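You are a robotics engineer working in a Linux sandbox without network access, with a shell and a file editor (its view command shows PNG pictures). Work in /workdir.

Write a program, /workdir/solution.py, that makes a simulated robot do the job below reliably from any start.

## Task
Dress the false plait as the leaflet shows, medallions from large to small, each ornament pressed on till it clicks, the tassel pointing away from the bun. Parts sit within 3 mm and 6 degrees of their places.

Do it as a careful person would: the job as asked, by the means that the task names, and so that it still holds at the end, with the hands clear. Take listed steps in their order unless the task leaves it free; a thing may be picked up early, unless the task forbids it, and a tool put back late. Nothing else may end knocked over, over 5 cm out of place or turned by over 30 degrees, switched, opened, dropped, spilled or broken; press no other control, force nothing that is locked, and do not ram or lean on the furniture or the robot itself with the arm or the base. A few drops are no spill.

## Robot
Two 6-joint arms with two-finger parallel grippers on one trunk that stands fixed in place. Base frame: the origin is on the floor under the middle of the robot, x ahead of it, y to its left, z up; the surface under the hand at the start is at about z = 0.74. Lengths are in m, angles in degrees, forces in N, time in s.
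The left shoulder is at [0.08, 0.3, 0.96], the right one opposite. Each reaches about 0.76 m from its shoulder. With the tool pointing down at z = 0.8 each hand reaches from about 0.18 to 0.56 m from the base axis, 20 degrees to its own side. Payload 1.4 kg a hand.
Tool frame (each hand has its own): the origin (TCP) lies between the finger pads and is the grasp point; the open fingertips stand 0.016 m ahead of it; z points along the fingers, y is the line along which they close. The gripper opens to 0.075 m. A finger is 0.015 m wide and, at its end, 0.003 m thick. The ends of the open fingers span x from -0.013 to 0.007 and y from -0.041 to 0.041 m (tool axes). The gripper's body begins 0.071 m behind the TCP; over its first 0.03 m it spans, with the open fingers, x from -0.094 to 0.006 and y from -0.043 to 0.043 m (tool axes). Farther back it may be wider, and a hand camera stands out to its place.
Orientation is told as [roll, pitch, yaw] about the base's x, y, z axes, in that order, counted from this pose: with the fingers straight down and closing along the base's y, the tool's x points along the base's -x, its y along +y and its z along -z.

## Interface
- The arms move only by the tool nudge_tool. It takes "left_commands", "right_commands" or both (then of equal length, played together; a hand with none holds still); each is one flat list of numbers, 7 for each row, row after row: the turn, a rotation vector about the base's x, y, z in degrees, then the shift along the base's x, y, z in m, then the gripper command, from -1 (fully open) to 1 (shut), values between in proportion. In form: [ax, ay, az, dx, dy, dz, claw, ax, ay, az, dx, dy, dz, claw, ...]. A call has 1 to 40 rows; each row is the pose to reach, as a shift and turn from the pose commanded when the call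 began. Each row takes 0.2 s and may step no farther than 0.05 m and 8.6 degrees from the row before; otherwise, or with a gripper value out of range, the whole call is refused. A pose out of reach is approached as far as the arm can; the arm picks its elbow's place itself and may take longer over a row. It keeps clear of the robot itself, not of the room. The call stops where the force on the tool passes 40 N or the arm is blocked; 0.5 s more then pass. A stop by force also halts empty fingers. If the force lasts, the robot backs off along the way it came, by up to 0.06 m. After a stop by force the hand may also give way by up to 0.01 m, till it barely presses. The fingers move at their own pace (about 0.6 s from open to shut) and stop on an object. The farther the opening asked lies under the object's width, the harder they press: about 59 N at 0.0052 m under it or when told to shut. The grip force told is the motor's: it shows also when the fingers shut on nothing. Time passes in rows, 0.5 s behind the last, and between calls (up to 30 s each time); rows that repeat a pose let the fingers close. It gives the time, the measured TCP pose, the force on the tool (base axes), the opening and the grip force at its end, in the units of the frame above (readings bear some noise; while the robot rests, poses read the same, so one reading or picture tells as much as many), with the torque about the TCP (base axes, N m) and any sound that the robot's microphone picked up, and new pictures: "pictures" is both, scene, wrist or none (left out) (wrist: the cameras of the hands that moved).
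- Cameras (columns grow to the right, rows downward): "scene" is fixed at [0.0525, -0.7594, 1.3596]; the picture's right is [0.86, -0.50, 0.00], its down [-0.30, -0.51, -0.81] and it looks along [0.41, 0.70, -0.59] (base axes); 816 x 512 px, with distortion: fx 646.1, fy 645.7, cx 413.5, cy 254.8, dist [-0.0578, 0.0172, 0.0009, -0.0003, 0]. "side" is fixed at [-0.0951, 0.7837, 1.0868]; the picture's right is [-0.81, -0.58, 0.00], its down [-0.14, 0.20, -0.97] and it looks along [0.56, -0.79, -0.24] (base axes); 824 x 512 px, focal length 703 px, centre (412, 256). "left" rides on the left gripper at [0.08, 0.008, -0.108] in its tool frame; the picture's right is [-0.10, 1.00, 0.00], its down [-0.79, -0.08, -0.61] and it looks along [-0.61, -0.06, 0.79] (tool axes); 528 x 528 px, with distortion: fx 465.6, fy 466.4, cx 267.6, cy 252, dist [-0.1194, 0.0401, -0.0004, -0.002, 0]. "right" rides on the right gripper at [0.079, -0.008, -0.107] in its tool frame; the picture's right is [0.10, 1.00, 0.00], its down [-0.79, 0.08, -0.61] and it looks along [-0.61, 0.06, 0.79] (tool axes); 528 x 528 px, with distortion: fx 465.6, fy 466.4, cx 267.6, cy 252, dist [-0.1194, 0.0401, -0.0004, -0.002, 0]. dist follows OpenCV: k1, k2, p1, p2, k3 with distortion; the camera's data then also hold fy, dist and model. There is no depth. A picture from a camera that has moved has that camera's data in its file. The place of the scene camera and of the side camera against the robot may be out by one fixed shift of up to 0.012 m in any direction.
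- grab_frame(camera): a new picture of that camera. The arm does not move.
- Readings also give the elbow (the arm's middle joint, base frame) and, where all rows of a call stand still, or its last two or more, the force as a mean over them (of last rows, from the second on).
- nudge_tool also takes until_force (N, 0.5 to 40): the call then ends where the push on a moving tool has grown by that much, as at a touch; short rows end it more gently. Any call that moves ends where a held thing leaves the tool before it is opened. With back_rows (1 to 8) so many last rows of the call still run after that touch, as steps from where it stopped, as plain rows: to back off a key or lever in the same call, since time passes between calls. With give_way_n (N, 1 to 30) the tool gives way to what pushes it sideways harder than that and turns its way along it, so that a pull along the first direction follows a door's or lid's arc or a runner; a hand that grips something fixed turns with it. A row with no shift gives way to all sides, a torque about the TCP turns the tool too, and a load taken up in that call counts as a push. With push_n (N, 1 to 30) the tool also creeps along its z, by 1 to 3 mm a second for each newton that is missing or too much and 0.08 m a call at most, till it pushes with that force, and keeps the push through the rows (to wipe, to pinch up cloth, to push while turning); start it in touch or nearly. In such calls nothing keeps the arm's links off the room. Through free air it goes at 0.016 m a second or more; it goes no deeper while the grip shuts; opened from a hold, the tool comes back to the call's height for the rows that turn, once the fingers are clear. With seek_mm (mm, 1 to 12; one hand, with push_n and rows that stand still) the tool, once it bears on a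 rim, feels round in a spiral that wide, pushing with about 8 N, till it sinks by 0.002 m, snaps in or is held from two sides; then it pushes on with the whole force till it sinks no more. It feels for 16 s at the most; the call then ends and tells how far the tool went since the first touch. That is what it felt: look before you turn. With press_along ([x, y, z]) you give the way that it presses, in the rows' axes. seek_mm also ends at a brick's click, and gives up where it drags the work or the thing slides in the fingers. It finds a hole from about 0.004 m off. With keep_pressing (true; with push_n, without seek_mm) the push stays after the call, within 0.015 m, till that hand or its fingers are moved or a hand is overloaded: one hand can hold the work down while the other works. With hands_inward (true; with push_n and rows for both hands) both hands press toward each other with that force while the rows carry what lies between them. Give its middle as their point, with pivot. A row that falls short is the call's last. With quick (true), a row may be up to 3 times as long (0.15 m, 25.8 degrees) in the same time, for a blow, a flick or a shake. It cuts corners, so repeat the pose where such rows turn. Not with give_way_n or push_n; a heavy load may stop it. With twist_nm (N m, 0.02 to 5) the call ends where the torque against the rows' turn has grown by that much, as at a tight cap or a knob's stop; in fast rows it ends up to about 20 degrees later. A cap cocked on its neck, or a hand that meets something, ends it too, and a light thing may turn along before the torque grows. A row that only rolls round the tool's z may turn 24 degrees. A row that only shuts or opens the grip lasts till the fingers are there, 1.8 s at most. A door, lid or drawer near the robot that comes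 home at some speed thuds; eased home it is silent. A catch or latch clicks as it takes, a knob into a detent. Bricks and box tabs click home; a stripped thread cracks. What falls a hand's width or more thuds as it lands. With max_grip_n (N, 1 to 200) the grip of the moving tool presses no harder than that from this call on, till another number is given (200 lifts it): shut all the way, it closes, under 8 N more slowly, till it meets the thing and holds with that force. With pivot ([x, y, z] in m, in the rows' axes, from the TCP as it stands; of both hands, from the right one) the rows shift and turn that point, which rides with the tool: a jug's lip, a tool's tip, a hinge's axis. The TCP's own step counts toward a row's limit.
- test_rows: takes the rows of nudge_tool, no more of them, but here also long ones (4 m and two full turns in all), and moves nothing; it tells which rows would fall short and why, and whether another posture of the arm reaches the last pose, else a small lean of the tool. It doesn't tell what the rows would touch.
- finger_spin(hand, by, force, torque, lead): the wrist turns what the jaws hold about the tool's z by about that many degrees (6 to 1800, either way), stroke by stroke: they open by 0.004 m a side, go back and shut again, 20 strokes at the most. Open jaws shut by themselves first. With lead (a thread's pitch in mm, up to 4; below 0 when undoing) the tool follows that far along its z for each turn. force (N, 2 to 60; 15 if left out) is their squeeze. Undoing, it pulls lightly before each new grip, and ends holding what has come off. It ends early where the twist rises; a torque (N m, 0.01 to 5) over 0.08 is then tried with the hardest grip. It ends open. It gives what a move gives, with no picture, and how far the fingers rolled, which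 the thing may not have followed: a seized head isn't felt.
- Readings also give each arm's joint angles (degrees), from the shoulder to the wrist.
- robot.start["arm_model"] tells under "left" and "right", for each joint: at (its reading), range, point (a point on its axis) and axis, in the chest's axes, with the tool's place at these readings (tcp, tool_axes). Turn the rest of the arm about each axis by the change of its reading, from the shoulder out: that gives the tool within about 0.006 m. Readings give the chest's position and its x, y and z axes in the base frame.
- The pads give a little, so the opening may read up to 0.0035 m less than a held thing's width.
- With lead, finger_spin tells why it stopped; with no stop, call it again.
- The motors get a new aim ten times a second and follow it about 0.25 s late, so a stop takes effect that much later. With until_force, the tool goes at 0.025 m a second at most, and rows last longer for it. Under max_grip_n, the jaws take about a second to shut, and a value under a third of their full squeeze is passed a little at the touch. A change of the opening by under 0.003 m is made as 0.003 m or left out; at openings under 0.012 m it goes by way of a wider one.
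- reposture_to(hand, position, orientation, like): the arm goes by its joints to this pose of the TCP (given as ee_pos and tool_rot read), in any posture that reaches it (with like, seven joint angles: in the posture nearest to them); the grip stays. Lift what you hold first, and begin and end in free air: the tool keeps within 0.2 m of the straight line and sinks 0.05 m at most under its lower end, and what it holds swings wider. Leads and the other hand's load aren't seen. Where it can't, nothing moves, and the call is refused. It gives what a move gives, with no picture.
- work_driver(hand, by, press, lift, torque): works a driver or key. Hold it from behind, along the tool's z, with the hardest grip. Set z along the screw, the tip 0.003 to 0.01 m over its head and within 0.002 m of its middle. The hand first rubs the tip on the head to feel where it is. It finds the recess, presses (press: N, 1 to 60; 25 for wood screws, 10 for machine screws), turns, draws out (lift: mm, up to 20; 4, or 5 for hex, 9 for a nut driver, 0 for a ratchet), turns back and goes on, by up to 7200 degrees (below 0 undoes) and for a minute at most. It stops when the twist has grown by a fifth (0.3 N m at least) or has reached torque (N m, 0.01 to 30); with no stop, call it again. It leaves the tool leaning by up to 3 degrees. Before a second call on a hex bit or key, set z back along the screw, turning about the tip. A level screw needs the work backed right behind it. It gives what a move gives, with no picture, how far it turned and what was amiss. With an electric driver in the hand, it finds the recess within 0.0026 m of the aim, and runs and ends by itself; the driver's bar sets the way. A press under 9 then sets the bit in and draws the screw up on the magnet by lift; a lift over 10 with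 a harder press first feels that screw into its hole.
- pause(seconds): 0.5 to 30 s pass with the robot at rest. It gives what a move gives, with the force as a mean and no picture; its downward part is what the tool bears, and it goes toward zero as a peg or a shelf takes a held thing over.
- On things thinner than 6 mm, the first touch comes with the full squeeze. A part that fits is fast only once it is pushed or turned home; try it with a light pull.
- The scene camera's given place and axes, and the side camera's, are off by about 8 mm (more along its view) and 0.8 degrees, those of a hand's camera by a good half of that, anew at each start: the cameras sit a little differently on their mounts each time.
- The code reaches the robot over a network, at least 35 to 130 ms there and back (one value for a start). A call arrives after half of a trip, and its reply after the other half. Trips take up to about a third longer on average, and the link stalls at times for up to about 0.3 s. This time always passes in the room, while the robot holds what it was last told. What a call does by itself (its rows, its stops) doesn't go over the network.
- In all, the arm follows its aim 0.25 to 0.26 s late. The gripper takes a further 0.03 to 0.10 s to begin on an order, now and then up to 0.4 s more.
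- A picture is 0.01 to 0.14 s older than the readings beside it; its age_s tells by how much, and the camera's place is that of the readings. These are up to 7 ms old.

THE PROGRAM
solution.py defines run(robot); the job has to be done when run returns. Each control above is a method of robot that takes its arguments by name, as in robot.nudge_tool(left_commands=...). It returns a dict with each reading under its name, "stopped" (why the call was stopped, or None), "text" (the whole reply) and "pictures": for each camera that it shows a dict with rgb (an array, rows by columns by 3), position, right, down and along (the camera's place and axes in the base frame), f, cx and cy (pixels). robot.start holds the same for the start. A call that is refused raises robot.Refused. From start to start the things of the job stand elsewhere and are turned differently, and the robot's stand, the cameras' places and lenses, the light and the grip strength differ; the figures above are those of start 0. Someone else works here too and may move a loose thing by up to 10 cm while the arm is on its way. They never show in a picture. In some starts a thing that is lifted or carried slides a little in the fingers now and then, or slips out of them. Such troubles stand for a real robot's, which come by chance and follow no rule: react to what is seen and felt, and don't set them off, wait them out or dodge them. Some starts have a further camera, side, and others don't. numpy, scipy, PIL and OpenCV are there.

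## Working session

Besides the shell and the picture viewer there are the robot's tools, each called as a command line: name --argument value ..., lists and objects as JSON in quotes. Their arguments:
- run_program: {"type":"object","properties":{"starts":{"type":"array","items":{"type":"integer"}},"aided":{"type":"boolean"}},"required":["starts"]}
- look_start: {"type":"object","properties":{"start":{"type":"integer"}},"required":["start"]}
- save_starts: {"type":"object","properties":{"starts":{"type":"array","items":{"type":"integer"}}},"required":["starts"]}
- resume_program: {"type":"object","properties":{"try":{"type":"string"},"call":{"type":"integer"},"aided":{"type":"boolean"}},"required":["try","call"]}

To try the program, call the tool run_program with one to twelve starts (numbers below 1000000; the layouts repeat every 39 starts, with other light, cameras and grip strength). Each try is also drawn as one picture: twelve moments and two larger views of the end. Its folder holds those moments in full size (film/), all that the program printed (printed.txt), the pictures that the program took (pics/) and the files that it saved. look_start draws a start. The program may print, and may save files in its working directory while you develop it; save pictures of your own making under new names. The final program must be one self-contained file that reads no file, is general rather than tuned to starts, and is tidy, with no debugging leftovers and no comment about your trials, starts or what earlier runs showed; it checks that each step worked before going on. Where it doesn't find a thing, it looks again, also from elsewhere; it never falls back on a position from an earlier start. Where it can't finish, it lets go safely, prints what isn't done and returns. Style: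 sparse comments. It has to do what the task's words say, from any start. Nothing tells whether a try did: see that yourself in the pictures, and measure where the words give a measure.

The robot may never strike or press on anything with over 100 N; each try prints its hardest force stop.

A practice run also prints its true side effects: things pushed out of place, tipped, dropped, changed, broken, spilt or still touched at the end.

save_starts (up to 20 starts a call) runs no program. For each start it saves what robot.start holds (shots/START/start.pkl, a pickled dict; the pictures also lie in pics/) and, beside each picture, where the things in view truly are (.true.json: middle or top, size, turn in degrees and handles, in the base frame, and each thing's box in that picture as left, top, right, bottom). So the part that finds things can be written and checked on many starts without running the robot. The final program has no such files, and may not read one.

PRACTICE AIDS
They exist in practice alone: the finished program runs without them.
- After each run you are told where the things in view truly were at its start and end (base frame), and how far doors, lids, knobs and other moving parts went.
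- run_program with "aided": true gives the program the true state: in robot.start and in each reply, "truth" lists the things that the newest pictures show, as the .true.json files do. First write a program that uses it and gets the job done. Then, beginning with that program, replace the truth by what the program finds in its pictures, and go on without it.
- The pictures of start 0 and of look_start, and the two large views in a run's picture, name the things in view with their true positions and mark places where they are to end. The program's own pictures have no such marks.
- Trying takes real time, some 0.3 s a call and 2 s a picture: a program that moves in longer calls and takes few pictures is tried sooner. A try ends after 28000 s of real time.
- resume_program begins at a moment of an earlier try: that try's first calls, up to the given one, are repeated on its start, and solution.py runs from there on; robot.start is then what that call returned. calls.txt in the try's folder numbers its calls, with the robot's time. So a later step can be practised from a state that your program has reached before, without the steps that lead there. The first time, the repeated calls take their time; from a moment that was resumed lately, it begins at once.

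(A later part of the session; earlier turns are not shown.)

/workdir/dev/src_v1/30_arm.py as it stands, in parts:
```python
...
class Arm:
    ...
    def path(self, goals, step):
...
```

```bash
cd /workdir; sed -n 1,480p solution.py
```

```text
"""Dress the false plait: find each ornament, carry it to its stud and press it home."""
from collections import namedtuple
from contextlib import suppress
from itertools import chain, combinations, product

import cv2
import numpy as np
from scipy.linalg import block_diag
from scipy.ndimage import gaussian_filter1d, maximum_filter
from scipy.spatial.transform import Rotation

UP = np.array([0.0, 0.0, 1.0])

# The kit in the leaflet's order. Studs are in the plait's frame, whose x runs from the bun to the tassel.
# A face repeats `folds` times in a full turn, and looks `bloom` times its size as its colours bleed.
Part = namedtuple("Part", "name radius pearls hues folds bloom stud pad")
PARTS = [
    Part("head jewel", 0.0250, 38, (-25, 22), 8, 1.0, (-0.142, 0.0), "red"),
    Part("moon", 0.0145, 22, (190, 270), 1, 0.982, (-0.187, -0.026), "blue"),
    Part("sun", 0.0145, 22, (15, 50), 12, 1.005, (-0.187, 0.026), "orange"),
    Part("first medallion", 0.0230, 35, (60, 170), 8, 0.994, (-0.075, 0.0), "green"),
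    Part("second medallion", 0.0205, 31, (-25, 24), 8, 1.0, (-0.021, 0.0), "red"),
    Part("third medallion", 0.0180, 27, (60, 170), 8, 0.996, (0.028, 0.0), "green"),
    Part("fourth medallion", 0.0155, 23, (-25, 21), 8, 1.0, (0.072, 0.0), "red"),
    Part("fifth medallion", 0.0130, 20, (38, 170), 12, 1.002, (0.111, 0.0), "green"),
    Part("tassel", 0.0130, 20, (-25, 33), 1, 1.01, (0.148, 0.0), "yellow"),
]
MOON, TASSEL, PLAIT = PARTS[1], PARTS[-1], "plait"
PAD_CHROMA = {"red": (1, -1, 0), "green": (-1, 1, 0), "blue": (-1, 0, 1),
              "orange": (1, 0, -1), "yellow": (0.5, 0.5, -1)}
PAD_RADIUS, PIN_RADIUS, PIN_HEIGHT = 0.0095, 0.0027, 0.005
PEARL_RADIUS, PEARL_INSET = 0.0016, 0.00255
STRANDS = np.radians([-22, 0, 22])
STRAND_DISCS = [(0.018, 0, 0.003), (0.024, 0.002, 0.005), (0.03, 0.003, 0.005), (0.046, 0.009, 0.009)]
FACE_HEIGHT = 0.011
FELT_HALF, BOARD_HALF = np.array([0.216, 0.0585]), np.array([0.22, 0.0625])
TABLE_Z, TRAY_Z, FELT_Z, PAD_Z = 0.740, 0.745, 0.754, 0.7728


class Setback(Exception):
    """A step did not work."""


def unit(v):
    return v / np.linalg.norm(v, axis=-1, keepdims=True)


def turn(vector):
    return cv2.Rodrigues(np.array(vector, float))[0]


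def turn_vector(matrix):
    return Rotation.from_matrix(matrix).as_rotvec()


def circle(angles):
    return np.stack([np.cos(angles), np.sin(angles), np.zeros_like(angles)], -1)


def spokes(count):
    return circle(np.arange(count) * 2 * np.pi / count)


def wrap(angle, period=2 * np.pi):
    return (angle + period / 2) % period - period / 2


class Pose:
    """A rigid placing; `a @ b` chains two and `a(points)` maps points."""

    def __init__(self, p=(0, 0, 0), R=np.eye(3)):
        self.p, self.R = np.array(p, float), np.array(R, float)

    def __call__(self, points):
        return np.asarray(points) @ self.R.T + self.p

    def __matmul__(self, other):
        return Pose(self(other.p), self.R @ other.R)

    def __sub__(self, other):
        return np.r_[self.p - other.p, turn_vector(self.R @ other.R.T)]

    def inverse(self):
        return Pose(-self.p @ self.R, self.R.T)

    def moved(self, shift=(0, 0, 0), spin=(0, 0, 0)):
        return Pose(self.p + shift, turn(spin) @ self.R)

    @property
    def yaw(self):
        return np.arctan2(self.R[1, 0] - self.R[0, 1], self.R[0, 0] + self.R[1, 1])

    @property
    def tilt(self):
        return np.arccos(np.clip(self.R[2, 2], -1, 1))


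def level(p, yaw=0.0):
    return Pose(p, turn(UP * yaw))


def bulk(part):
    """Upright cylinders that hold a part, as x, y, top and radius in its frame."""
    discs = [(0, 0, 0.003, part.radius)]
    if part is TASSEL:
        discs += [(*way[:2] * far, top, size) for way in circle(STRANDS)
                  for far, top, size in STRAND_DISCS]
    return np.array(discs)


def seat(part):
    """Where a part's face belongs, in the plait's frame."""
    return Pose([*part.stud, FACE_HEIGHT])


# ---------------------------------------------------------------- kinematics

JOINT_POINTS = np.array([[0.06, 0, 0.9191], [0.08, 0, 0.96], [0.08, 0, 1.224],
                         [0.325, 0, 1.284], [0.3645, 0, 1.21], [0.325, 0, 1.1747]])
JOINT_AXES = np.array([[0, 0, 1.0], [0, 1, 0], [0, 1, 0], [0, 1, 0], [1, 0, 0], [0, 0, 1]])
JOINT_LIMITS = np.radians([[-140, -88, -88, -178, -88, -118], [140, 118, 85, -2, 88, 118]])
FOREARM = 0.06 + 0.245j
LEAST_BEND = 0.3
TOOL_DOWN = np.diag([-1.0, 1.0, -1.0])
TOOL_AT_ZERO = Pose([0.281, 0, 1.0437], TOOL_DOWN)
SHOULDER_Y = {"left": 0.3, "right": -0.3}
FULL_GAP = 0.075
FINGERTIP = np.array([0.0068, 0.00166, 0.0148])
PINCH = np.array([0.0005, 0.0, 0.0115])
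FINGER_HULLS = [
    np.array([[0.0068, 0.0004, 0.0148], [0.0068, 0.003, 0.0148], [-0.002, 0, 0.016],
              [-0.012, 0, 0.006], [0.0045, 0, -0.001], [0.0045, 0.0065, -0.004],
              [-0.018, 0, -0.004], [-0.018, 0.006, -0.004], [-0.007, 0, 0.011]]),
    np.array([[0.0045, 0, -0.001], [0.0045, 0.0065, -0.004], [-0.018, 0, -0.004],
              [0, 0.003, -0.062], [0, 0.029, -0.062], [0, 0.027, -0.047],
              [-0.065, 0.003, -0.064], [-0.065, 0.029, -0.07]]),
]


def forward(side, q):
    """The tool's pose, and each joint's point and axis."""
    link, points, axes = Pose([0, SHOULDER_Y[side], 0]), [], []
    for point, axis, angle in zip(JOINT_POINTS, JOINT_AXES, q):
        points.append(link(point))
        axes.append(link.R @ axis)
        R = turn(axis * angle)
        link = link @ Pose(point - R @ point, R)
    return link @ TOOL_AT_ZERO, np.array(points), np.array(axes)


def jacobian(at, points, axes):
    return np.vstack([np.cross(axes, at - points).T, axes.T])


def inverse(side, goal, least_bend=0.0):
    """The joint angles that put the tool at goal, or as near as the elbow's least bend allows."""
    hand = goal @ TOOL_AT_ZERO.inverse()
    x, y, z = hand([0.325, 0, 1.21]) - [0.06, SHOULDER_Y[side], 0.96]
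    swing = np.arctan2(y, x)
    R = turn(-swing * UP) @ hand.R
    pitch = np.arctan2(R[0, 2], R[2, 2])
    reach = complex(z, np.hypot(x, y) - 0.02) + 0.074 * np.exp(1j * pitch)
    upper, lower = 0.264, abs(FOREARM)
    bend = np.arccos(np.clip((abs(reach) ** 2 - upper ** 2 - lower ** 2) / (2 * upper * lower),
                             -1, np.cos(least_bend)))
    shoulder, elbow = np.angle(reach / (upper + lower * np.exp(1j * bend))), bend - np.angle(FOREARM)
    return np.array([swing, shoulder, elbow, pitch - shoulder - elbow,
                     np.arcsin(-R[1, 2]), np.arctan2(R[1, 0], R[1, 1])])


def elbow_bend(q):
    return q[2] + np.angle(FOREARM)


def hand_axes(yaw, lean, roll=0.0):
    """Tool axes with the fingers leaning outward by `lean` toward `yaw`."""
    return turn(UP * yaw) @ turn([0, -lean, 0]) @ turn([roll, 0, 0]) @ TOOL_DOWN


def hand_angles(axes):
    return Rotation.from_matrix(axes @ TOOL_DOWN).as_euler("ZYX") * [1, -1, 1]


def finger_hulls(gap):
    return [(hull + [0, gap / 2, 0]) * [1, sign, 1] for hull in FINGER_HULLS for sign in (-1, 1)]


# -------------------------------------------------------------------- vision

Edges = namedtuple("Edges", "points pixels normals")
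Sighting = namedtuple("Sighting", "pose covariance support")


def ranked(sightings):
    return sorted(filter(None, sightings), key=lambda sighting: -sighting.support)


def camera_pose(picture):
    axes = np.transpose([picture[name] for name in ("right", "down", "along")])
    return Pose(picture["position"], turn(turn_vector(axes)))


class View:
    """A picture with its camera's pose; hidden pixels are NaN."""

    def __init__(self, picture, camera):
        self.rgb = picture["rgb"].astype(np.float32)
        self.camera = camera
        self.focal = np.array([picture["f"], picture.get("fy", picture["f"])])
        self.centre = np.array([picture["cx"], picture["cy"]])
        self.dist = np.array(picture.get("dist", np.zeros(5)), float)

    def project(self, points):
        local = (points - self.camera.p) @ self.camera.R
        depth = np.maximum(local[..., 2], 1e-3)
        x, y = local[..., 0] / depth, local[..., 1] / depth
        k1, k2, p1, p2, k3 = self.dist
        r = np.minimum(x * x + y * y, 2)
        a, b = np.clip(x, -2, 2), np.clip(y, -2, 2)
        return np.stack([x * k + 2 * p1 * a * b + p2 * (r + 2 * a * a),
                         y * k + p1 * (r + 2 * b * b) + 2 * p2 * a * b], -1) * self.focal + self.centre

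    def rays(self, pixels):
        raw = ((np.array(pixels, float) - self.centre) / self.focal).reshape(-1, 1, 2)
        flat = cv2.undistortPoints(raw, np.eye(3), self.dist)[:, 0]
        return np.c_[flat, np.ones(len(flat))] @ self.camera.R.T

    def on_plane(self, pixels, z):
        rays = self.rays(pixels)
        return self.camera.p + rays * (z - self.camera.p[2]) / np.minimum(rays[:, 2:], -1e-3)

    def scale(self, point):
        """Pixels per metre at a point."""
        return self.focal[0] / max((point - self.camera.p) @ self.camera.R[:, 2], 0.03)

    def at(self, pixels):
        pixels = np.clip(pixels, -9, 9999).astype(np.float32)
        grid = pixels.reshape(len(pixels), -1, 2)
        colours = cv2.remap(self.rgb, grid, None, cv2.INTER_LINEAR, borderValue=(np.nan,) * 3)
        return colours.reshape(pixels.shape[:-1] + (3,))

    def sample(self, points):
        return self.at(self.project(points))

    def hide(self, points):
        mask = np.zeros(self.rgb.shape[:2], np.uint8)
        outline = cv2.convexHull(np.clip(self.project(points), -3e3, 3e3).round().astype(np.int32))
        cv2.fillConvexPoly(mask, outline, 1)
        self.rgb[mask > 0] = np.nan


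def hue_and_saturation(rgb):
    hsv = cv2.cvtColor(np.nan_to_num(rgb).astype(np.float32).reshape(1, -1, 3), cv2.COLOR_RGB2HSV)
    hsv = hsv.reshape(rgb.shape)
    return (hsv[..., 0] + 60) % 360 - 60, hsv[..., 1]


def find_fingertips(view):
    """The shift of a hand camera on its mount, from the open fingers' outline, or None."""
    bright = view.rgb.max(-1)
    smooth = np.log(cv2.GaussianBlur(bright, (0, 0), 1.0) + 10)
    nominal = (FINGERTIP + [0, FULL_GAP / 2, 0]) * np.array([[1, -1, 1], [1, 1, 1]])
    tips = []
    for tip, hull in zip(view.project(nominal), finger_hulls(FULL_GAP)):
        corners = view.project(hull) - tip
        x, y = (tip - 60).round().astype(int)
        score, count = 0, 0
        for a, b, steps in ((5, 1, 8), (1, 0, 3), (0, 3, 8)):
            side = corners[b] - corners[a]
            out = unit(side[::-1] * [1, -1])
            out *= 3 * np.sign(out @ (corners[a] - corners.mean(0)))
            for spot in corners[a] + side * (np.arange(steps)[:, None] + 0.5) / steps:
                outside, inside = (smooth[y + v:y + v + 120, x + u:x + u + 120] for u, v in
                                   np.round([spot + out, spot - out]).astype(int))
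                score, count = score + np.tanh(2 * (outside - inside)), count + 1
        if score.max() < 0.55 * count:
            return None
        v, u = np.unravel_index(score.argmax(), score.shape)
        x, y = x + u - 10, y + v - 7
        patch = cv2.resize(bright[y:y + 20, x:x + 20], None, fx=5, fy=5, interpolation=cv2.INTER_CUBIC)
        dark = patch < (np.median(patch[55:90, 35:65]) + np.median(patch[:25])) / 2
        labels = cv2.connectedComponents(dark.astype(np.uint8))[1]
        rows, columns = np.nonzero(labels == labels[75, 50])
        top = rows.min()
        tips.append([x + (columns[rows < top + 25].mean() + 0.5) / 5 - 0.5, y + top / 5 - 0.5])
    rays = view.rays(tips)
    span = nominal[1] - nominal[0]
    depths = np.linalg.lstsq(rays.T * [-1, 1], span, rcond=None)[0]
    seen = view.camera.p + rays * depths[:, None]
    shift = (nominal - seen).mean(0)
    if np.linalg.norm(seen[1] - seen[0] - span) > 0.002 or np.linalg.norm(shift) > 0.025:
        return None
    return shift


def trace(view, pose, points, outward, reach, chroma=None):
    """Search across an outline for a fall in `chroma`, or without it for a row of pearls."""
    along = np.cross(UP, outward) * 1e-4
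    pixels = view.project(pose(points))
    tangents = unit(view.project(pose(points + along)) - pixels + 1e-12)
    normals = tangents[:, ::-1] * [1, -1]
    facing = ((view.project(pose(points + outward * 1e-4)) - pixels) * normals).sum(1)
    normals[facing < 0] *= -1
    half = 0 if chroma else int(round(2 * PEARL_RADIUS * view.scale(pose(points.mean(0)))))
    size = int(2 * reach) + 4
    steps = np.arange(-size - half, size + half + 1) / 2
    width = 1.5 if chroma else 0.4 * half
    grid = (pixels[:, None, None] + normals[:, None, None] * steps[:, None]
            + tangents[:, None, None] * np.linspace(-width, width, 5)[:, None, None])
    colours = view.at(grid)
    profile = (colours @ np.array(chroma) if chroma else colours.min(-1)).mean(1)
    fall = -gaussian_filter1d(profile, 1.2, order=1, axis=1, mode="nearest", truncate=2.5)
    if not chroma:
        fall = np.sqrt(np.maximum(-fall[:, :-2 * half], 0) * np.maximum(fall[:, 2 * half:], 0))
        steps = steps[half:-half]
    known, fall = np.isfinite(fall), np.nan_to_num(fall)
    best, peak = fall.argmax(1), fall.max(1)
    near = np.abs(steps - steps[best][:, None]) <= 1.5
    weight = np.maximum(fall - 0.5 * peak[:, None], 0) * near
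    offset = (weight * steps).sum(1) / (weight.sum(1) + 1e-9)
    good = (peak > 2) & (np.abs(offset) < reach) & known[:, size] & (known | ~near).all(1)
    return Edges(points[good], (pixels + normals * offset[:, None])[good], normals[good])


def adjust(pose, prior, spread, J, miss, weight):
    """One least-squares step; gives the new pose and its covariance."""
    stiffness = np.diag(1 / np.square(spread))
    covariance = np.linalg.inv(J.T * weight @ J + stiffness)
    step = -covariance @ (J.T @ (weight * miss) + stiffness @ (pose - prior))
    return pose.moved(step[:3], step[3:]), covariance


def fit(view, pose, prior, spread, edges, tolerance):
    """Robustly move `pose` so that its outline meets the edges."""
    points, pixels, normals = (np.concatenate(field) for field in zip(*edges))
    if len(points) < 8:
        return None

    def misses(trial):
        return ((view.project(trial(points)) - pixels) * normals).sum(1)

    for _ in range(6):
        miss = misses(pose)
        J = np.array([misses(pose.moved(d[:3], d[3:])) - miss for d in np.eye(6) * 1e-6]).T * 1e6
        pose, covariance = adjust(pose, prior, spread, J, miss, 3 / (1 + (miss / tolerance) ** 2) ** 2)
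    return Sighting(pose, covariance, int((np.abs(misses(pose)) < 1).sum()))


def ring_scores(view, plane, reach, radii):
    """A grid on the plane, and for each radius how much a bright ring surrounds colour there."""
    cell = 0.0007
    steps = np.arange(-reach - radii[-1] - 0.004, reach + radii[-1] + 0.004, cell)
    grid = plane(np.stack(np.broadcast_arrays(steps[:, None], steps, 0.0), -1))
    colours = cv2.GaussianBlur(view.sample(grid), (3, 3), 0.9)
    white = np.log(colours.min(-1) + 25)
    vivid = np.log(colours.max(-1) + 25) - white

    def shifted(image, by):
        matrix = np.float32([[1, 0, -by[1] / cell], [0, 1, -by[0] / cell]])
        return cv2.warpAffine(image, matrix, image.shape[::-1], flags=cv2.INTER_NEAREST)

    scores = np.zeros((len(radii),) + white.shape, np.float32)
    for way in spokes(24):
        inner = np.maximum(*(np.minimum(white - shifted(white, inset), shifted(vivid, inset) - vivid)
                             for inset in (-0.0021 * way, -0.0030 * way)))
        outer = 2 * (white - shifted(white, 0.0022 * way)) + 0.15
        evidence = np.clip(np.nan_to_num(np.minimum(inner, outer)), 0, 0.3) / (0.3 * 24)
        for score, radius in zip(scores, radii):
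            score += shifted(evidence, radius * way)
    return grid, scores


def harmonics(values):
    """Spectrum round a ring of samples, some of them hidden."""
    known = np.isfinite(values)
    if known.mean() < 0.3:
        return np.zeros(len(values), complex)
    centred = np.where(known, values - values[known].mean(), 0)
    return np.fft.fft(centred.reshape(len(values), -1).mean(1)).conj() / known.mean() / len(values)


def pearl_spectrum(view, pose, part):
    beads = view.sample(pose(spokes(192)[:, None] * (part.radius - PEARL_INSET + np.c_[[-6e-4, 0, 6e-4]])))
    return harmonics(beads.min(-1) / (beads.max(-1) + 5))


def face_yaw(view, pose, part):
    """How far the face's pattern is turned from `pose` about its own axis."""
    ring = part.radius - PEARL_INSET
    ways = spokes(180)[:, None]
    if part is MOON:
        face = view.sample(pose(ways * np.linspace(0.1, 0.7, 12)[:, None] * ring - 0.0006 * UP))
        return np.angle(-harmonics(face.min(-1))[1])
    face = view.sample(pose(ways * np.linspace(0.45, 0.72, 8)[:, None] * ring - 0.0004 * UP))
    gold = face[..., 0] if part.hues[1] > 100 else face[..., 1]
    folds = 12 if part is TASSEL else part.folds
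    return np.angle(harmonics(gold / face.sum(-1).clip(1))[folds]) / folds


def point_tassel(view, sighting):
    """Turn a sighting by whole spokes toward the gold cones and dark tufts; None if they leave a doubt."""
    yaws, pose = np.arange(12) * np.pi / 6, sighting.pose
    fans = circle(yaws[:, None] + np.linspace(-0.5, 0.5, 21))[:, :, None]
    hue, saturation = hue_and_saturation(view.sample(pose(fans * np.c_[0.02:0.034:0.003] - 0.001 * UP)))
    cones = (hue > 30) & (hue < 62) & (saturation > 0.55)
    white = np.nanmedian(view.sample(pose(spokes(48) * (TASSEL.radius - PEARL_INSET))).max(-1))
    gaps = view.sample(pose(fans * np.c_[0.043:0.05:0.003])).max(-1) > 0.5 * white
    scores = cones.mean((1, 2)) - gaps.mean((1, 2)) / 2
    second, best = np.sort(scores)[-2:]
    if best < max(0.2, second + 0.08):
        return None
    return sighting._replace(pose=pose @ level([0, 0, 0], yaws[scores.argmax()]))


def has_colour(view, pose, part):
    ring = part.radius - PEARL_INSET
    face = view.sample(pose(spokes(48)[:, None] * np.linspace(0.5 * ring, ring - 0.0028, 4)[:, None]))
    face = face[np.isfinite(face[..., 0])]
    if len(face) < 50:
        return False
    chroma = np.ptp(face, axis=1)
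    hue, saturation = hue_and_saturation(face[chroma >= np.median(chroma)].mean(0))
    return saturation > 0.25 and part.hues[0] < hue < part.hues[1]


def has_pearls(view, pose, part):
    spectrum = np.abs(pearl_spectrum(view, pose, part))
    return spectrum[part.pearls] > 0.75 * spectrum[16:48].max()


def fit_part(view, guess, part):
    """Fit the ring of pearls, then the face within it."""
    ring, ways, pose = part.radius - PEARL_INSET, spokes(48), guess
    for reach, tolerance in ((0.002, 3.0), (0.0015, 2.0), (0.001, 1.5), (0.0008, 1.2)):
        edges = trace(view, pose, ways * ring, ways, reach * view.scale(pose.p))
        sighting = fit(view, pose, guess, [0.02] * 3 + [0.1, 0.1, 0.001], [edges], tolerance)
        if sighting is None:
            return None
        pose = sighting.pose
    if sighting.support < max(22, 30 * np.isfinite(view.sample(pose(ways * ring))).mean()):
        return None
    sighting = match_face(view, pose @ level([0, 0, 0], face_yaw(view, pose, part)), part)
    return point_tassel(view, sighting) if sighting and part is TASSEL else sighting


def find_parts(view, plane, reach, parts, surely=True):
    """The parts whose faces lie near `plane`, within `reach` of its origin; their pearls make it sure."""
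    rings = [part.radius - PEARL_INSET for part in parts]
    radii = np.arange(0.88 * min(rings), 1.13 * max(rings), 0.0006)
    grid, scores = ring_scores(view, plane, reach, radii)
    found = {}
    for part, ring in zip(parts, rings):
        fitting = np.abs(radii / ring - 1) < 0.13
        best = scores[fitting].max(0)
        peaks = np.argwhere((best == maximum_filter(best, 5)) & (best > 0.2))
        for i, j in sorted(peaks, key=lambda peak: -best[tuple(peak)])[:25]:
            radius = radii[fitting][scores[fitting, i, j].argmax()]
            guess = Pose(view.camera.p + (grid[i, j] - view.camera.p) * ring / radius, plane.R)
            sighting = has_colour(view, guess, part) and fit_part(view, guess, part)
            if not sighting or surely and not has_pearls(view, sighting.pose, part):
                continue
            if -0.1 < (sighting.pose.p - plane.p)[2] / (view.camera.p - plane.p)[2] < 0.17:
                found[part] = sighting
                break
    return found


def paint_face(part, spots, slant):
    """Where rim, enamel and inlay show at spots of a face (complex, in mm) seen along `slant`."""
    radius, ring = 1000 * part.radius, 1000 * (part.radius - PEARL_INSET)

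    def raised(height):
        return spots + height * slant

    def dome(offset, size):
        behind = np.minimum((offset * slant.conj()).real, 0)
        return np.abs(offset) ** 2 - behind ** 2 / (1 + np.abs(slant) ** 2) < size ** 2

    def nearest_spoke(count):
```

View /workdir/runs/030_start403452/film.png

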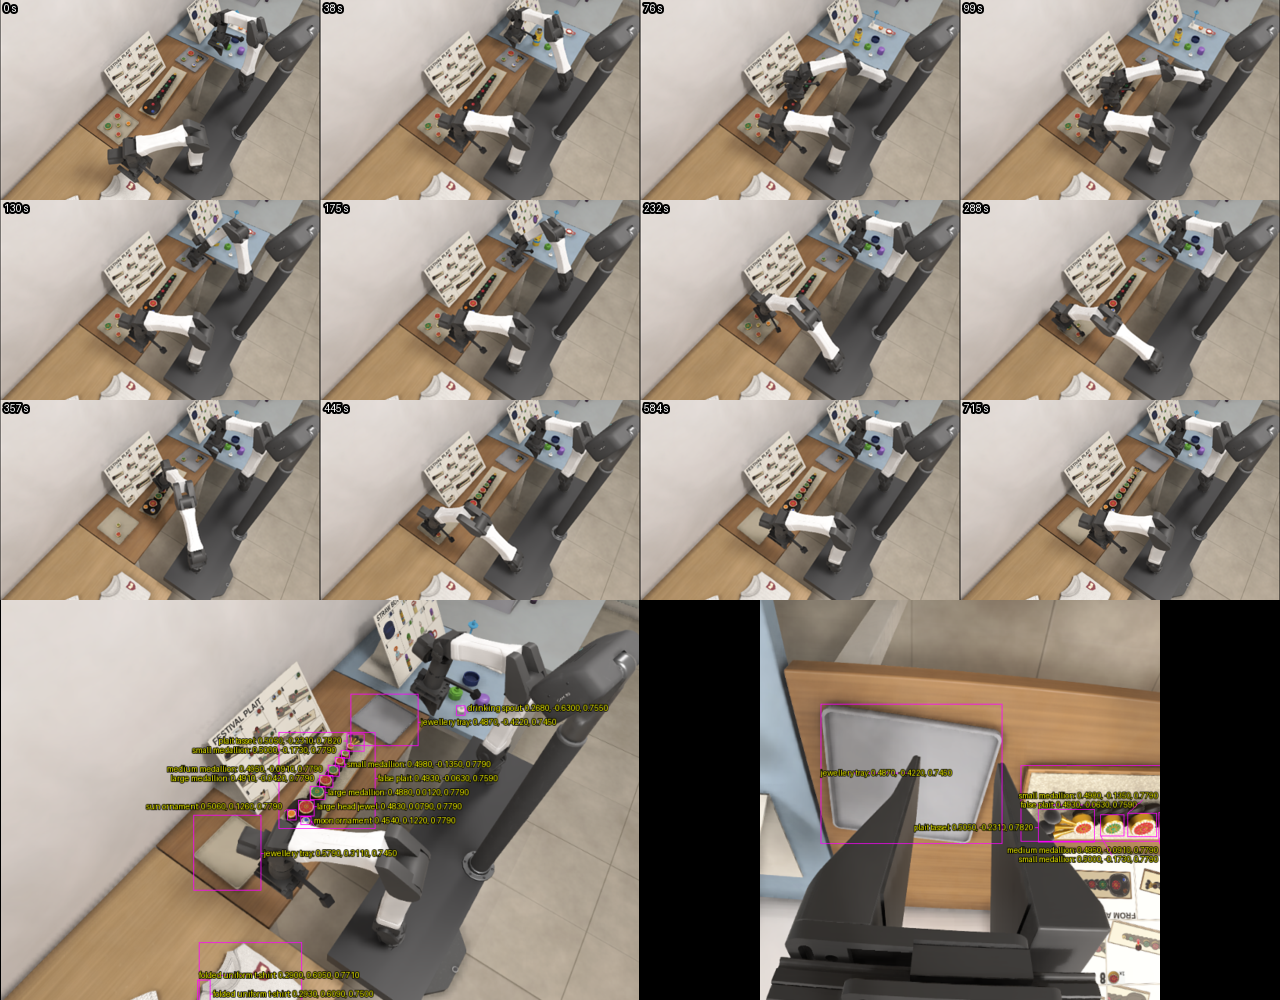

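```bash
cd /workdir; for d in runs/030_*; do cmp $d/solution.py solution.py && echo same; done | sort | uniq -c; sed -n 900,1365p solution.py
```

```text
     12 same
class Map:
    """A Kalman filter over each arm's reading errors and each thing's x, y, z and yaw."""

    def __init__(self):
        self.slots = {thing: 18 + 4 * index + np.arange(4) for index, thing in enumerate([PLAIT] + PARTS)}
        self.slots.update(left=np.arange(9), right=9 + np.arange(9))
        self.state = np.zeros(18 + 4 * (1 + len(PARTS)))
        self.errors = {"left": self.state[:9], "right": self.state[9:18]}
        self.covariance = block_diag(*map(error_covariance, SHOULDER_Y), np.eye(len(self.state) - 18))
        self.tilts, self.last_joints = {}, {}

    def __contains__(self, thing):
        return thing in self.tilts

    def __getitem__(self, thing):
        *p, yaw = self.state[self.slots[thing]]
        return level(p, yaw).moved(spin=self.tilts[thing])

    def loosen(self, thing, spread):
        slots = self.slots[thing]
        self.covariance[slots, slots] += np.square(spread)

    def put(self, thing, pose, tilt=(0, 0, 0)):
        """Start afresh on a thing. The plait's known height anchors all others."""
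        slots = self.slots[thing]
        self.state[slots] = *pose.p[:2], PAD_Z if thing is PLAIT else pose.p[2], pose.yaw
        self.covariance[slots] = self.covariance[:, slots] = 0
        self.loosen(thing, [0.05, 0.05, 0.001 if thing is PLAIT else 0.05, 0.3])
        self.tilts[thing] = tilt

    def see(self, arm, thing, sighting):
        """Take in a sighting; gives False if it can't be right."""
        pose = sighting.pose
        if thing is not PLAIT:
            change = self[thing if thing in self else PLAIT].yaw - pose.yaw
            pose = pose @ level([0, 0, 0], change - wrap(change, 2 * np.pi / thing.folds))
        travel = np.abs(arm.q - self.last_joints.get(arm.side, arm.q)).max()
        self.last_joints[arm.side] = arm.q
        self.loosen(arm.side, ERROR_DRIFT * (1 + 2 * travel))

        noise = sighting_noise(arm.tool @ arm.mount, thing, sighting)
        H = np.zeros((6, len(self.state)))
        H[:, self.slots[arm.side]] = np.c_[arm.jacobian(pose.p), np.eye(6, 3)]
        H[[0, 1, 2, 5], self.slots[thing]] = -1
        spread = H @ self.covariance @ H.T + noise
        tilt = (pose - level(pose.p, pose.yaw))[3:]
        if tilt[:2] @ np.linalg.solve(spread[3:5, 3:5], tilt[:2]) > 25:
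            if thing is not PLAIT:
                self.put(thing, pose, tilt)
            return thing is not PLAIT
        if thing not in self or (self[thing] - pose) @ np.linalg.solve(spread, self[thing] - pose) > 35:
            self.put(thing, pose)
        self.tilts[thing] = (0, 0, 0)
        gain = self.covariance @ H.T @ np.linalg.inv(H @ self.covariance @ H.T + noise)
        self.state += gain @ (self[thing] - pose)
        self.covariance -= gain @ H @ self.covariance
        self.covariance = (self.covariance + self.covariance.T) / 2
        return True


# ------------------------------------------------------------------ planning

Move = namedtuple("Move", "arm grasp rest")
GRASP_YAWS = np.radians(np.arange(0, 360, 15))
GRASP_LEANS = np.radians([-24, -10, 4, 12, 20, 27, 33, 38, 42, 46])
TIP_ROOM, LEAFLET_MARGIN = 0.002, 0.025
TRAVEL_Z = 0.825
HAND_POINTS = np.array([(x, side * y, z) for side in (-1, 0, 1) for x, y, z in (
    (0.0, 0.04, 0.015), (-0.065, 0.05, -0.064), (-0.094, 0.045, -0.071), (-0.094, 0.05, -0.11),
    (0.006, 0.06, -0.065), (0.055, 0.033, -0.12), (0.105, 0.033, -0.09), (0.11, 0.033, -0.125))])


def grasp_pose(yaw, lean):
    """The tool in a part's frame, its fingertips just above the part's foot."""
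    axes = hand_axes(yaw, lean)
    lowest = (FINGER_HULLS[0] @ axes[2]).min()
    return Pose([*-(axes @ PINCH)[:2], TIP_ROOM - FACE_HEIGHT - lowest], axes)


GRASPS = [grasp_pose(yaw, lean) for yaw in GRASP_YAWS for lean in GRASP_LEANS]


class Planner:
    """Rates hand poses for reach and room, and picks arms, grasps, resting places and routes."""

    def __init__(self, arms, places):
        self.arms, self.map = arms, places
        self.leaflet = (0.375, 0.0, np.inf)

    def note_surroundings(self):
        """The leaflet leans back from just behind the plait's board, and behind any part that fell there."""
        x, y, _ = self.map[PLAIT].p
        fallen = [self.map[part].p[0] + part.radius + 0.005 for part in PARTS
                  if part in self.map and abs(self.map[part].p[1] - y) < 0.25]
        self.leaflet = (max([x + 0.075] + fallen), y, 0.25)

    def leaflet_room(self, points):
        foot, middle, half_width = self.leaflet
        x, y, z = np.transpose(points)
        return np.max([0.88 * (foot - x) + 0.47 * (z - TABLE_Z), np.abs(y - middle) - half_width, z - 1.02], 0)

    def strain(self, arm, goal, push=0.0):
        """How awkward a pose is for the arm; infinite where it can't be had."""
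        q = inverse(arm.side, goal.moved(-arm.shift))
        tool, points, axes = forward(arm.side, q)
        told = q - arm.offsets
        bend = min(elbow_bend(q), elbow_bend(told))
        play = np.min([told - JOINT_LIMITS[0], JOINT_LIMITS[1] - told])
        if bend < LEAST_BEND or play < 0.08:
            return np.inf
        flex = -push * jacobian(tool.p, points, axes)[2] / JOINT_STIFFNESS
        x, y, z = forward(arm.side, told + flex)[0](arm.given_mount.p)
        trunk = min(max(x - 0.19, z - 0.86), np.hypot(x - 0.06, abs(y) - 0.3) - 0.1, np.hypot(x, y) - 0.15)
        hand, wrist = goal(HAND_POINTS), points[3:] + arm.shift
        leaflet = min(self.leaflet_room(hand).min(), self.leaflet_room(wrist).min() - 0.045)
        table = hand[HAND_POINTS[:, 2] < 0, 2].min() - TABLE_Z
        if min(trunk, table, leaflet + LEAFLET_MARGIN) < 0:
            return np.inf
        room, aside = min(trunk, leaflet), np.abs(hand[:, 1] - self.leaflet[1]).max()
        excess = np.maximum([(0.03 - room) / 0.02, (0.008 - room) / 0.003, (0.02 - table) / 0.005,
                             (0.9 - bend) / 0.35, (0.45 - bend) / 0.06, (0.2 - play) / 0.05,
                             (aside - 0.5) / 0.02, (flex[1:4].sum() - 0.39) / 0.035], 0)
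        return excess @ excess + (q[4] / 0.6) ** 2 + (q[5] / 1.7) ** 4

    def obstacles(self, part):
        """Upright cylinders for the hair and the other parts, as x, y, top and radius."""
        x = np.arange(-0.115, 0.15, 0.008)
        braid, bun = np.c_[x, 0 * x, 0 * x - 0.003, hair_half_width(x + 0.007)], [-0.162, 0, -0.003, 0.056]
        things = [(self.map[PLAIT], np.vstack([braid, bun]))]
        things += [(self.map[other], bulk(other)) for other in PARTS if other in self.map and other is not part]
        return np.vstack([np.c_[pose(discs[:, :3]), discs[:, 3]] for pose, discs in things])

    def costs(self, part, pose, spare, push=0.0, failed=()):
        """For each arm and grasp, the cost of holding the part at pose and opening by `spare` a side."""
        discs = np.vstack([self.obstacles(part), np.c_[pose(bulk(part)[1:, :3]), bulk(part)[1:, 3]]])
        fingers = np.vstack([hull for gap in (0, spare) for hull in finger_hulls(2 * (part.radius + gap))[:2]])
        floor = pose(spokes(16) * part.radius - FACE_HEIGHT * UP)[:, 2].min()
        board_top = FELT_Z if floor < FELT_Z - 0.008 else -np.inf
        costs = np.full((len(self.arms), len(GRASPS)), np.inf)
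        for index, grasp in enumerate(GRASPS):
            goal = pose @ grasp
            points = goal(np.vstack([fingers, HAND_POINTS[HAND_POINTS[:, 2] < 0]]))
            z = points[:, 2:]
            apart = np.linalg.norm(points[:, None, :2] - discs[:, :2], axis=-1) - discs[:, 3]
            off_board = (np.abs(self.map[PLAIT].inverse()(points)[:, :2]) - BOARD_HALF).max(1, keepdims=True)
            room = min(np.maximum(apart, 3 * (z - discs[:, 2])).min(),
                       np.maximum(off_board, 3 * (z - board_top)).min(), 4 * (z.min() - floor))
            _, lean, roll = hand_angles(goal.R)
            cost = (max(0.008 - room, 0) / 0.004) ** 3 + ((lean - 0.3) / 0.25) ** 2 + (roll / 0.4) ** 2
            cost += sum(4 * (goal.R[:, 1] @ other.R[:, 1]) ** 10 for other in failed)
            costs[:, index] = [cost + self.strain(arm, goal, push) for arm in self.arms]
        return costs

    def cheapest(self, part, options):
        costs, rest = min(options, key=lambda option: option[0].min())
        if np.isinf(costs.min()):
            raise Setback(f"no hand can bring the {part.name} into place")
        arm, grasp = np.unravel_index(costs.argmin(), costs.shape)
        return Move(self.arms[arm], GRASPS[grasp], rest)

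    def rests(self, part):
        """Places on the felt, on the robot's side of the braid, where a round part can lie."""
        plait = self.map[PLAIT]
        near = -np.sign(plait.R[0, 1])
        spots = [(x, near * (hair_half_width(x) + part.radius + 0.007)) for x in np.arange(-0.06, 0.15, 0.03)]
        spots = [(x, near * max(abs(y), 0.044)) for x, y in spots if abs(y) < 0.053] + [(0.19, 0)]
        return [plait @ Pose([x, y, FELT_Z - PAD_Z + FACE_HEIGHT]) for x, y in spots if part is not TASSEL]

    def plan(self, part, failed):
        """The next carry of a part: to its stud, or first to a rest from which it can get there."""
        self.note_surroundings()
        pick = self.costs(part, self.map[part], 0.009, failed=failed)
        mount = self.costs(part, self.map[PLAIT] @ seat(part), 0.003, push=PRESS_FORCE)
        options = [(pick + mount, None)]
        for rest in self.rests(part) if options[0][0].min() > 4 else []:
            there = self.costs(part, rest, 0.009)
            for steps in range(0, len(GRASP_YAWS), 2):
                turned = np.roll(there, -steps * len(GRASP_LEANS), 1)
                options.append((pick + turned + (turned + mount).min() + 4,
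                                rest @ level([0, 0, 0], GRASP_YAWS[steps])))
        return self.cheapest(part, options)

    def plan_turn(self, part, angle, failed):
        before, after = (self.costs(part, self.map[part].moved(spin=by * UP), 0.004, failed=failed)
                         for by in (0, angle))
        return self.cheapest(part, [(before + after, None)])

    def vantage(self, spot, distance, arms):
        """The arm and tool pose that best show a spot from this distance, or None."""
        options = []
        for arm, yaw, lean in product(arms, np.arange(-1.2, 1.21, 0.2), np.arange(-0.3, 0.61, 0.15)):
            axes = hand_axes(yaw, lean)
            goal = Pose(spot - axes @ arm.mount([0, -0.17 * distance, distance]), axes)
            options.append((self.strain(arm, goal) + (lean / 0.3) ** 2 + yaw ** 2, arm, goal))
        cost, arm, goal = min(options, key=lambda option: option[0])
        return (arm, goal) if cost < 25 else None

    def route(self, here, goal):
        """Poses that lead to goal above the work and round the leaflet."""
        first, last = (pose.moved(UP * max(TRAVEL_Z - pose.p[2], 0)) for pose in (here, goal))
        if np.linalg.norm((goal - here) * [1, 1, 0, 0.05, 0.05, 0.05]) < 0.02:
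            return [goal]
        wanted = min(0.03, *(self.leaflet_room(pose(HAND_POINTS)).min() - 0.002 for pose in (first, last)))
        for limit in np.arange(max(first.p[0], last.p[0]), 0.2, -0.02):
            way = [first, *(pose.moved([min(limit - pose.p[0], 0), 0, 0]) for pose in (first, last)), last]
            swept = [np.linspace(a(HAND_POINTS), b(HAND_POINTS), 20) for a, b in zip(way, way[1:])]
            if self.leaflet_room(np.reshape(swept, (-1, 3))).min() > wanted:
                return way + [goal]
        return [first, last, goal]


# ------------------------------------------------------------------- the job

FOOT = -FACE_HEIGHT * UP
MOST_SHIFT, MOST_TWIST = 0.003, np.radians(3)


class Job:
    def __init__(self, robot):
        self.map = Map()
        self.arms = [Arm(robot, side, self.map.errors[side]) for side in SHOULDER_Y]
        self.planner = Planner(self.arms, self.map)
        self.dressed, self.lost = [], set(PARTS)
        self.busy = set(self.arms)

    def travel(self, arm, goal, step=0.025):
        for other in self.busy - {arm}:
            self.park(other)
        self.busy.add(arm)
        arm.go(*self.planner.route(arm.tool, goal), step=step)

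    def park(self, arm):
        home = Pose([0.3, 1.25 * SHOULDER_Y[arm.side], 0.95], hand_axes(0, 0.1))
        arm.go(*self.planner.route(arm.tool, home))
        self.busy.discard(arm)

    # Looking

    def note(self, arm, view, sightings):
        """Put the sightings on the map, and correct the view's camera with it."""
        to_camera, noted = view.camera.inverse(), False
        for thing, sighting in sightings.items():
            if sighting is None:
                continue
            if self.map.see(arm, thing, sighting._replace(pose=view.camera @ to_camera @ sighting.pose)):
                view.camera, noted = arm.tool @ arm.mount, True
                self.lost.discard(thing)
        return noted

    def see_plait(self, arm, view):
        expected = self.map[PLAIT] if PLAIT in self.map else None
        return self.note(arm, view, {PLAIT: find_plait(view, expected, self.dressed)})

    def see_part(self, arm, view, part):
        self.lost.add(part)
        sighting = (find_parts(view, self.map[part], 0.05, [part]).get(part)
                    or match_face(view, self.map[part], part, doubt=0.008, least=0.78))
        return self.note(arm, view, {part: sighting})

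    def views(self, spots, distance, arms=None):
        for spot in spots:
            vantage = self.planner.vantage(np.array(spot), distance, arms or self.arms)
            if vantage:
                arm, goal = vantage
                with suppress(Setback):
                    self.travel(arm, goal)
                yield arm, arm.look(), spot

    def search_plait(self, distance=0.38, arms=None):
        spots = [(x, y, PAD_Z) for y in (0.05, -0.1, 0.2, -0.25) for x in (0.4, 0.5)]
        if PLAIT in self.map:
            spots = [self.map[PLAIT]([x, 0, 0]) for x in (0, -0.1, 0.1)] + spots
        if not any(self.see_plait(arm, view) for arm, view, _ in self.views(spots, distance, arms)):
            raise Setback("the plait was not found")

    def survey(self):
        """Let both hands see the plait, so that they agree on where things are."""
        for arm in self.arms:
            arm.calibrate()
        self.search_plait()
        self.planner.note_surroundings()
        for arm in self.arms:
            for _, view, _ in self.views([self.map[PLAIT].p + [0, 0.3 * SHOULDER_Y[arm.side], 0]], 0.26, [arm]):
                self.see_plait(arm, view)

    def search(self, part):
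        x, y, _ = self.map[PLAIT].p
        z = TRAY_Z + FACE_HEIGHT
        spots = [(x + ahead, y + side * 0.36, z) for ahead in (0.06, 0.16, -0.03) for side in (-1, 1)]
        spots += [(x + ahead, y + aside, z) for aside in (-0.48, -0.2, 0, 0.2, 0.48) for ahead in (-0.06, 0.08)]
        if part in self.map:
            last = np.array([*self.map[part].p[:2], z])
            spots = [last + [0, aside, 0] for aside in (0, -0.08, 0.08)] + spots
        for arm in self.arms:
            arm.opening = FULL_GAP
        for distance in (0.3, 0.24):
            for arm, view, spot in self.views(spots, distance):
                for other in self.dressed:
                    view.hide(self.map[other](spokes(24) * other.radius))
                wanted = [other for other in PARTS if other in self.lost]
                self.note(arm, view, find_parts(view, level(spot), 0.16, wanted))
                if part not in self.lost or self.look_closer(view, spot, part):
                    return
        raise Setback(f"the {part.name} was not found")

    def look_closer(self, view, spot, part):
        """Go nearer to what only looks like the part."""
        likely = find_parts(view, level(spot), 0.2, [part], surely=False)
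        return any(self.note(arm, near, find_parts(near, level(there), 0.05, [part]))
                   for arm, near, there in self.views([each.pose.p for each in likely.values()], 0.21))

    # Handling

    def pick(self, arm, part, grasp, spare=0.008):
        arm.opening = 2 * (part.radius + spare)
        planned = self.map[part]
        self.travel(arm, (planned @ grasp @ Pose([0, 0, -0.035])).moved(0.035 * UP))
        for height in (0.03, 0.014):
            if not self.see_part(arm, arm.look(), part):
                raise Setback(f"the {part.name} is not where it was")
            if np.linalg.norm((self.map[part] - planned) * [1, 1, 0.5, 0.1, 0.1, 0.06]) > 0.025:
                raise Setback(f"the {part.name} has moved")
            goal = self.map[part] @ grasp
            arm.go(goal.moved(height * UP), step=0.012)
        arm.settle(goal.moved(UP * (arm.tool - goal)[2]), PINCH, 2)
        arm.go(goal.moved(0.002 * UP), step=0.005)
        arm.settle(goal, PINCH, 6)
        if np.linalg.norm(arm.tool(PINCH) - goal(PINCH)) > 0.005:
            raise Setback(f"the fingers can't get down beside the {part.name}")
        arm.take(part, self.map[part])

    def bring(self, arm, place, push=0):
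        """Hold the part just over a place in the plait's frame; gives the tool's pose down there."""
        def goal():
            pose = self.map[PLAIT] @ place @ arm.hold.inverse()
            if np.isinf(self.planner.strain(arm, pose, push)):
                raise Setback(f"the {arm.load.name} can't be set down with this hold")
            return pose

        back = unit(goal().R[:, 0] * [1, 1, 0])
        self.travel(arm, goal().moved(0.05 * UP + 0.025 * back))
        for attempt in range(5):
            if not self.see_plait(arm, arm.look()) and attempt < 3:
                self.search_plait(0.24, [arm])
            hover = goal().moved(0.03 * UP + 0.005 * back)
            if np.linalg.norm((hover - arm.tool) * [1, 1, 1, 0.15, 0.15, 0.15]) < 0.012:
                arm.go(goal().moved(0.01 * UP), step=0.006)
                self.see_plait(arm, arm.look())
                arm.settle(goal().moved(0.0065 * UP), arm.hold(FOOT), 8)
                return goal()
            self.travel(arm, hover, step=0.012)
        raise Setback(f"the {arm.load.name} could not be brought over its place")

    def lay(self, arm, goal):
        arm.go(goal.moved(-0.002 * UP), step=0.004)
        self.release(arm)

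    def release(self, arm):
        self.map.put(arm.load, arm.tool @ arm.hold)
        arm.let_go()

    def put_back(self, arm):
        """Free the hand: what it still holds goes back where it was picked up."""
        if arm.load and arm.grips():
            goal = self.map[arm.load] @ arm.hold.inverse()
            if np.isinf(self.planner.strain(arm, goal)):
                goal = arm.taken_at.moved(0.006 * UP)
            with suppress(Setback):
                self.travel(arm, goal.moved(0.012 * UP))
                self.lay(arm, goal)
        if arm.load:
            self.lost.add(arm.load)
            self.release(arm)

    def mount(self, arm, part):
        for _ in range(3):
            goal = self.bring(arm, seat(part), PRESS_FORCE)
            arm.settle(goal.moved(0.001 * UP), arm.hold(FOOT), 5)
            height = (arm.tool(arm.hold.p) - goal(arm.hold.p))[2]
            self.map.loosen(PLAIT, [0.002, 0.002, 0, 0.01])
            if arm.press(goal):
                self.dressed.append(part)
                self.release(arm)
                return
            arm.correct_range(height)
        raise Setback(f"the {part.name} did not click")

    def misfits(self, arm, parts):
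        """The parts not seen in place, each with the shifts and twists that the views gave."""
        misfits = {part: [] for part in parts}
        spots = (self.map[PLAIT](seat(part).p + [x, 0, 0])
                 for part in parts for x in (0.03, -0.03) if part in misfits)
        for arm, view, _ in chain([(arm, arm.look(), None)], self.views(spots, 0.22)):
            for part in list(misfits) if self.see_plait(arm, view) else []:
                self.map.put(part, self.map[part])
                if self.see_part(arm, view, part):
                    pose, place = self.map[part], self.map[PLAIT] @ seat(part)
                    shift = np.linalg.norm(view.on_plane(view.project(pose.p), place.p[2]) - place.p)
                    twist = wrap(pose.yaw - place.yaw, 2 * np.pi / part.folds)
                    misfits[part].append((shift, twist))
                    if shift < MOST_SHIFT and abs(twist) < MOST_TWIST:
                        del misfits[part]
        return misfits

    def straighten(self, arm, parts):
        """Turn mounted parts on their studs till they sit straight; gives those that don't."""
        failed = []
        for _ in range(4):
            parts = self.misfits(arm, parts)
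            medians = {part: np.median(seen, 0) for part, seen in parts.items() if seen}
            twists = {part: twist for part, (shift, twist) in medians.items()
                      if shift < MOST_SHIFT and abs(twist) > MOST_TWIST}
            if not twists:
                break
            for part, twist in twists.items():
                with suppress(Setback):
                    arm, grasp, _ = self.planner.plan_turn(part, -twist, failed)
                    failed.append(self.map[part] @ grasp)
                    self.pick(arm, part, grasp, spare=0.004)
                    failed.pop()
                    arm.go(self.map[part].moved(spin=-twist * UP) @ arm.hold.inverse())
                if arm.load:
                    self.release(arm)
        return list(parts)

    def dress(self, part):
        failed = []
        for _ in range(10):
            if part in self.lost:
                self.search(part)
            arm, grasp, rest = self.planner.plan(part, failed)
            try:
                self.pick(arm, part, grasp)
                if rest:
                    self.lay(arm, self.bring(arm, self.map[PLAIT].inverse() @ rest))
                else:
                    self.mount(arm, part)
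            except Setback:
                failed.append(self.map[part] @ grasp)
                self.put_back(arm)
            if part in self.dressed:
                self.straighten(arm, [part])
                return arm
        raise Setback(f"the {part.name} would not go on")

    def clear_hands(self):
        for arm in list(self.busy):
            with suppress(Setback):
                if arm.load:
                    arm.let_go()
            with suppress(Setback):
                self.park(arm)


def run(robot):
    job = Job(robot)
    try:
        job.survey()
        for part in PARTS:
            arm = job.dress(part)
        for part in job.straighten(arm, PARTS):
            print(f"The {part.name} clicked, but was not seen to sit straight on its stud.")
    except (Setback, robot.Refused, ValueError) as setback:
        missing = [part.name for part in PARTS if part not in job.dressed]
        print(f"Not finished: {setback}. Not pressed on: {', '.join(missing) or 'none'}.")
    job.clear_hands()
```

```bash
cd /workdir; ls runs/030_start403452/pics | head -12; ls runs/030_start403452/pics | wc -l; cat runs/030_start403452/pics/$(ls runs/030_start403452/pics | grep json | sed -n 20p)
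```

```text
000_left.json
000_left.png
000_right.json
000_right.png
000_scene.json
000_scene.png
000_side.json
000_side.png
001_left.json
001_left.png
002_right.json
002_right.png
180
{"position": [0.4039, -0.0057, 0.8998], "right": [-0.8012, 0.5977, -0.0281], "down": [0.2725, 0.4063, 0.8722], "along": [0.5327, 0.6911, -0.4885], "f": 465.6, "cx": 267.6, "cy": 252.0, "fy": 466.4, "dist": [-0.1194, 0.0401, -0.0004, -0.002, 0], "model": "radial", "age_s": 0.102}
```

```bash
cd /workdir; mkdir -p dev/sheets; cat > dev/sheet030.py <<'E'
import glob, cv2, numpy as np, os
for d in sorted(glob.glob('runs/030_*')):
    fs=[f for f in sorted(glob.glob(d+'/pics/*.png')) if not os.path.basename(f).startswith('000')][2:]
    T=140; C=12
    R=-(-len(fs)//C)
    S=np.zeros((R*T,C*T,3),np.uint8)
    for i,f in enumerate(fs):
        im=cv2.imread(f)[70:410,95:435]
        t=cv2.resize(im,(T,T),interpolation=cv2.INTER_AREA)
        n=os.path.basename(f)
        cv2.putText(t,n[1:3]+n[4],(2,T-4),0,0.45,(0,255,255),1)
        S[i//C*T:(i//C+1)*T,i%C*T:(i%C+1)*T]=t
    cv2.imwrite('dev/sheets/'+d.split('start')[1]+'.png',S)
    print(d,len(fs))
E
python3 dev/sheet030.py; for d in runs/030_*; do echo $d $(awk '{print $4}' $d/calls.txt | sort | uniq -c | tr '\n' ' ') $(tail -1 $d/calls.txt); done; awk 'NF>4' runs/030_*/calls.txt | head
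```

```text
runs/030_start118702 65
runs/030_start178176 65
runs/030_start359563 65
runs/030_start403452 84
runs/030_start434002 82
runs/030_start581913 74
runs/030_start631097 64
runs/030_start702554 74
runs/030_start70631 75
runs/030_start80816 74
runs/030_start881168 76
runs/030_start95954 66
runs/030_start118702 67 grab_frame 206 nudge_tool 18 reposture_to 291 525.0 s nudge_tool
runs/030_start178176 67 grab_frame 221 nudge_tool 18 reposture_to 306 521.3 s nudge_tool
runs/030_start359563 67 grab_frame 209 nudge_tool 18 reposture_to 294 503.2 s nudge_tool
runs/030_start403452 86 grab_frame 296 nudge_tool 18 reposture_to 400 715.1 s nudge_tool
runs/030_start434002 84 grab_frame 256 nudge_tool 18 reposture_to 358 656.4 s nudge_tool
runs/030_start581913 76 grab_frame 250 nudge_tool 18 reposture_to 344 594.5 s nudge_tool
runs/030_start631097 66 grab_frame 221 nudge_tool 18 reposture_to 305 535.9 s nudge_tool
runs/030_start702554 76 grab_frame 256 nudge_tool 18 reposture_to 350 616.8 s nudge_tool
runs/030_start70631 77 grab_frame 212 nudge_tool 18 reposture_to 307 576.6 s nudge_tool
runs/030_start80816 76 grab_frame 255 nudge_tool 18 reposture_to 349 629.6 s nudge_tool
runs/030_start881168 78 grab_frame 246 nudge_tool 18 reposture_to 342 605.5 s nudge_tool
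runs/030_start95954 68 grab_frame 212 nudge_tool 18 reposture_to 298 517.4 s nudge_tool
```

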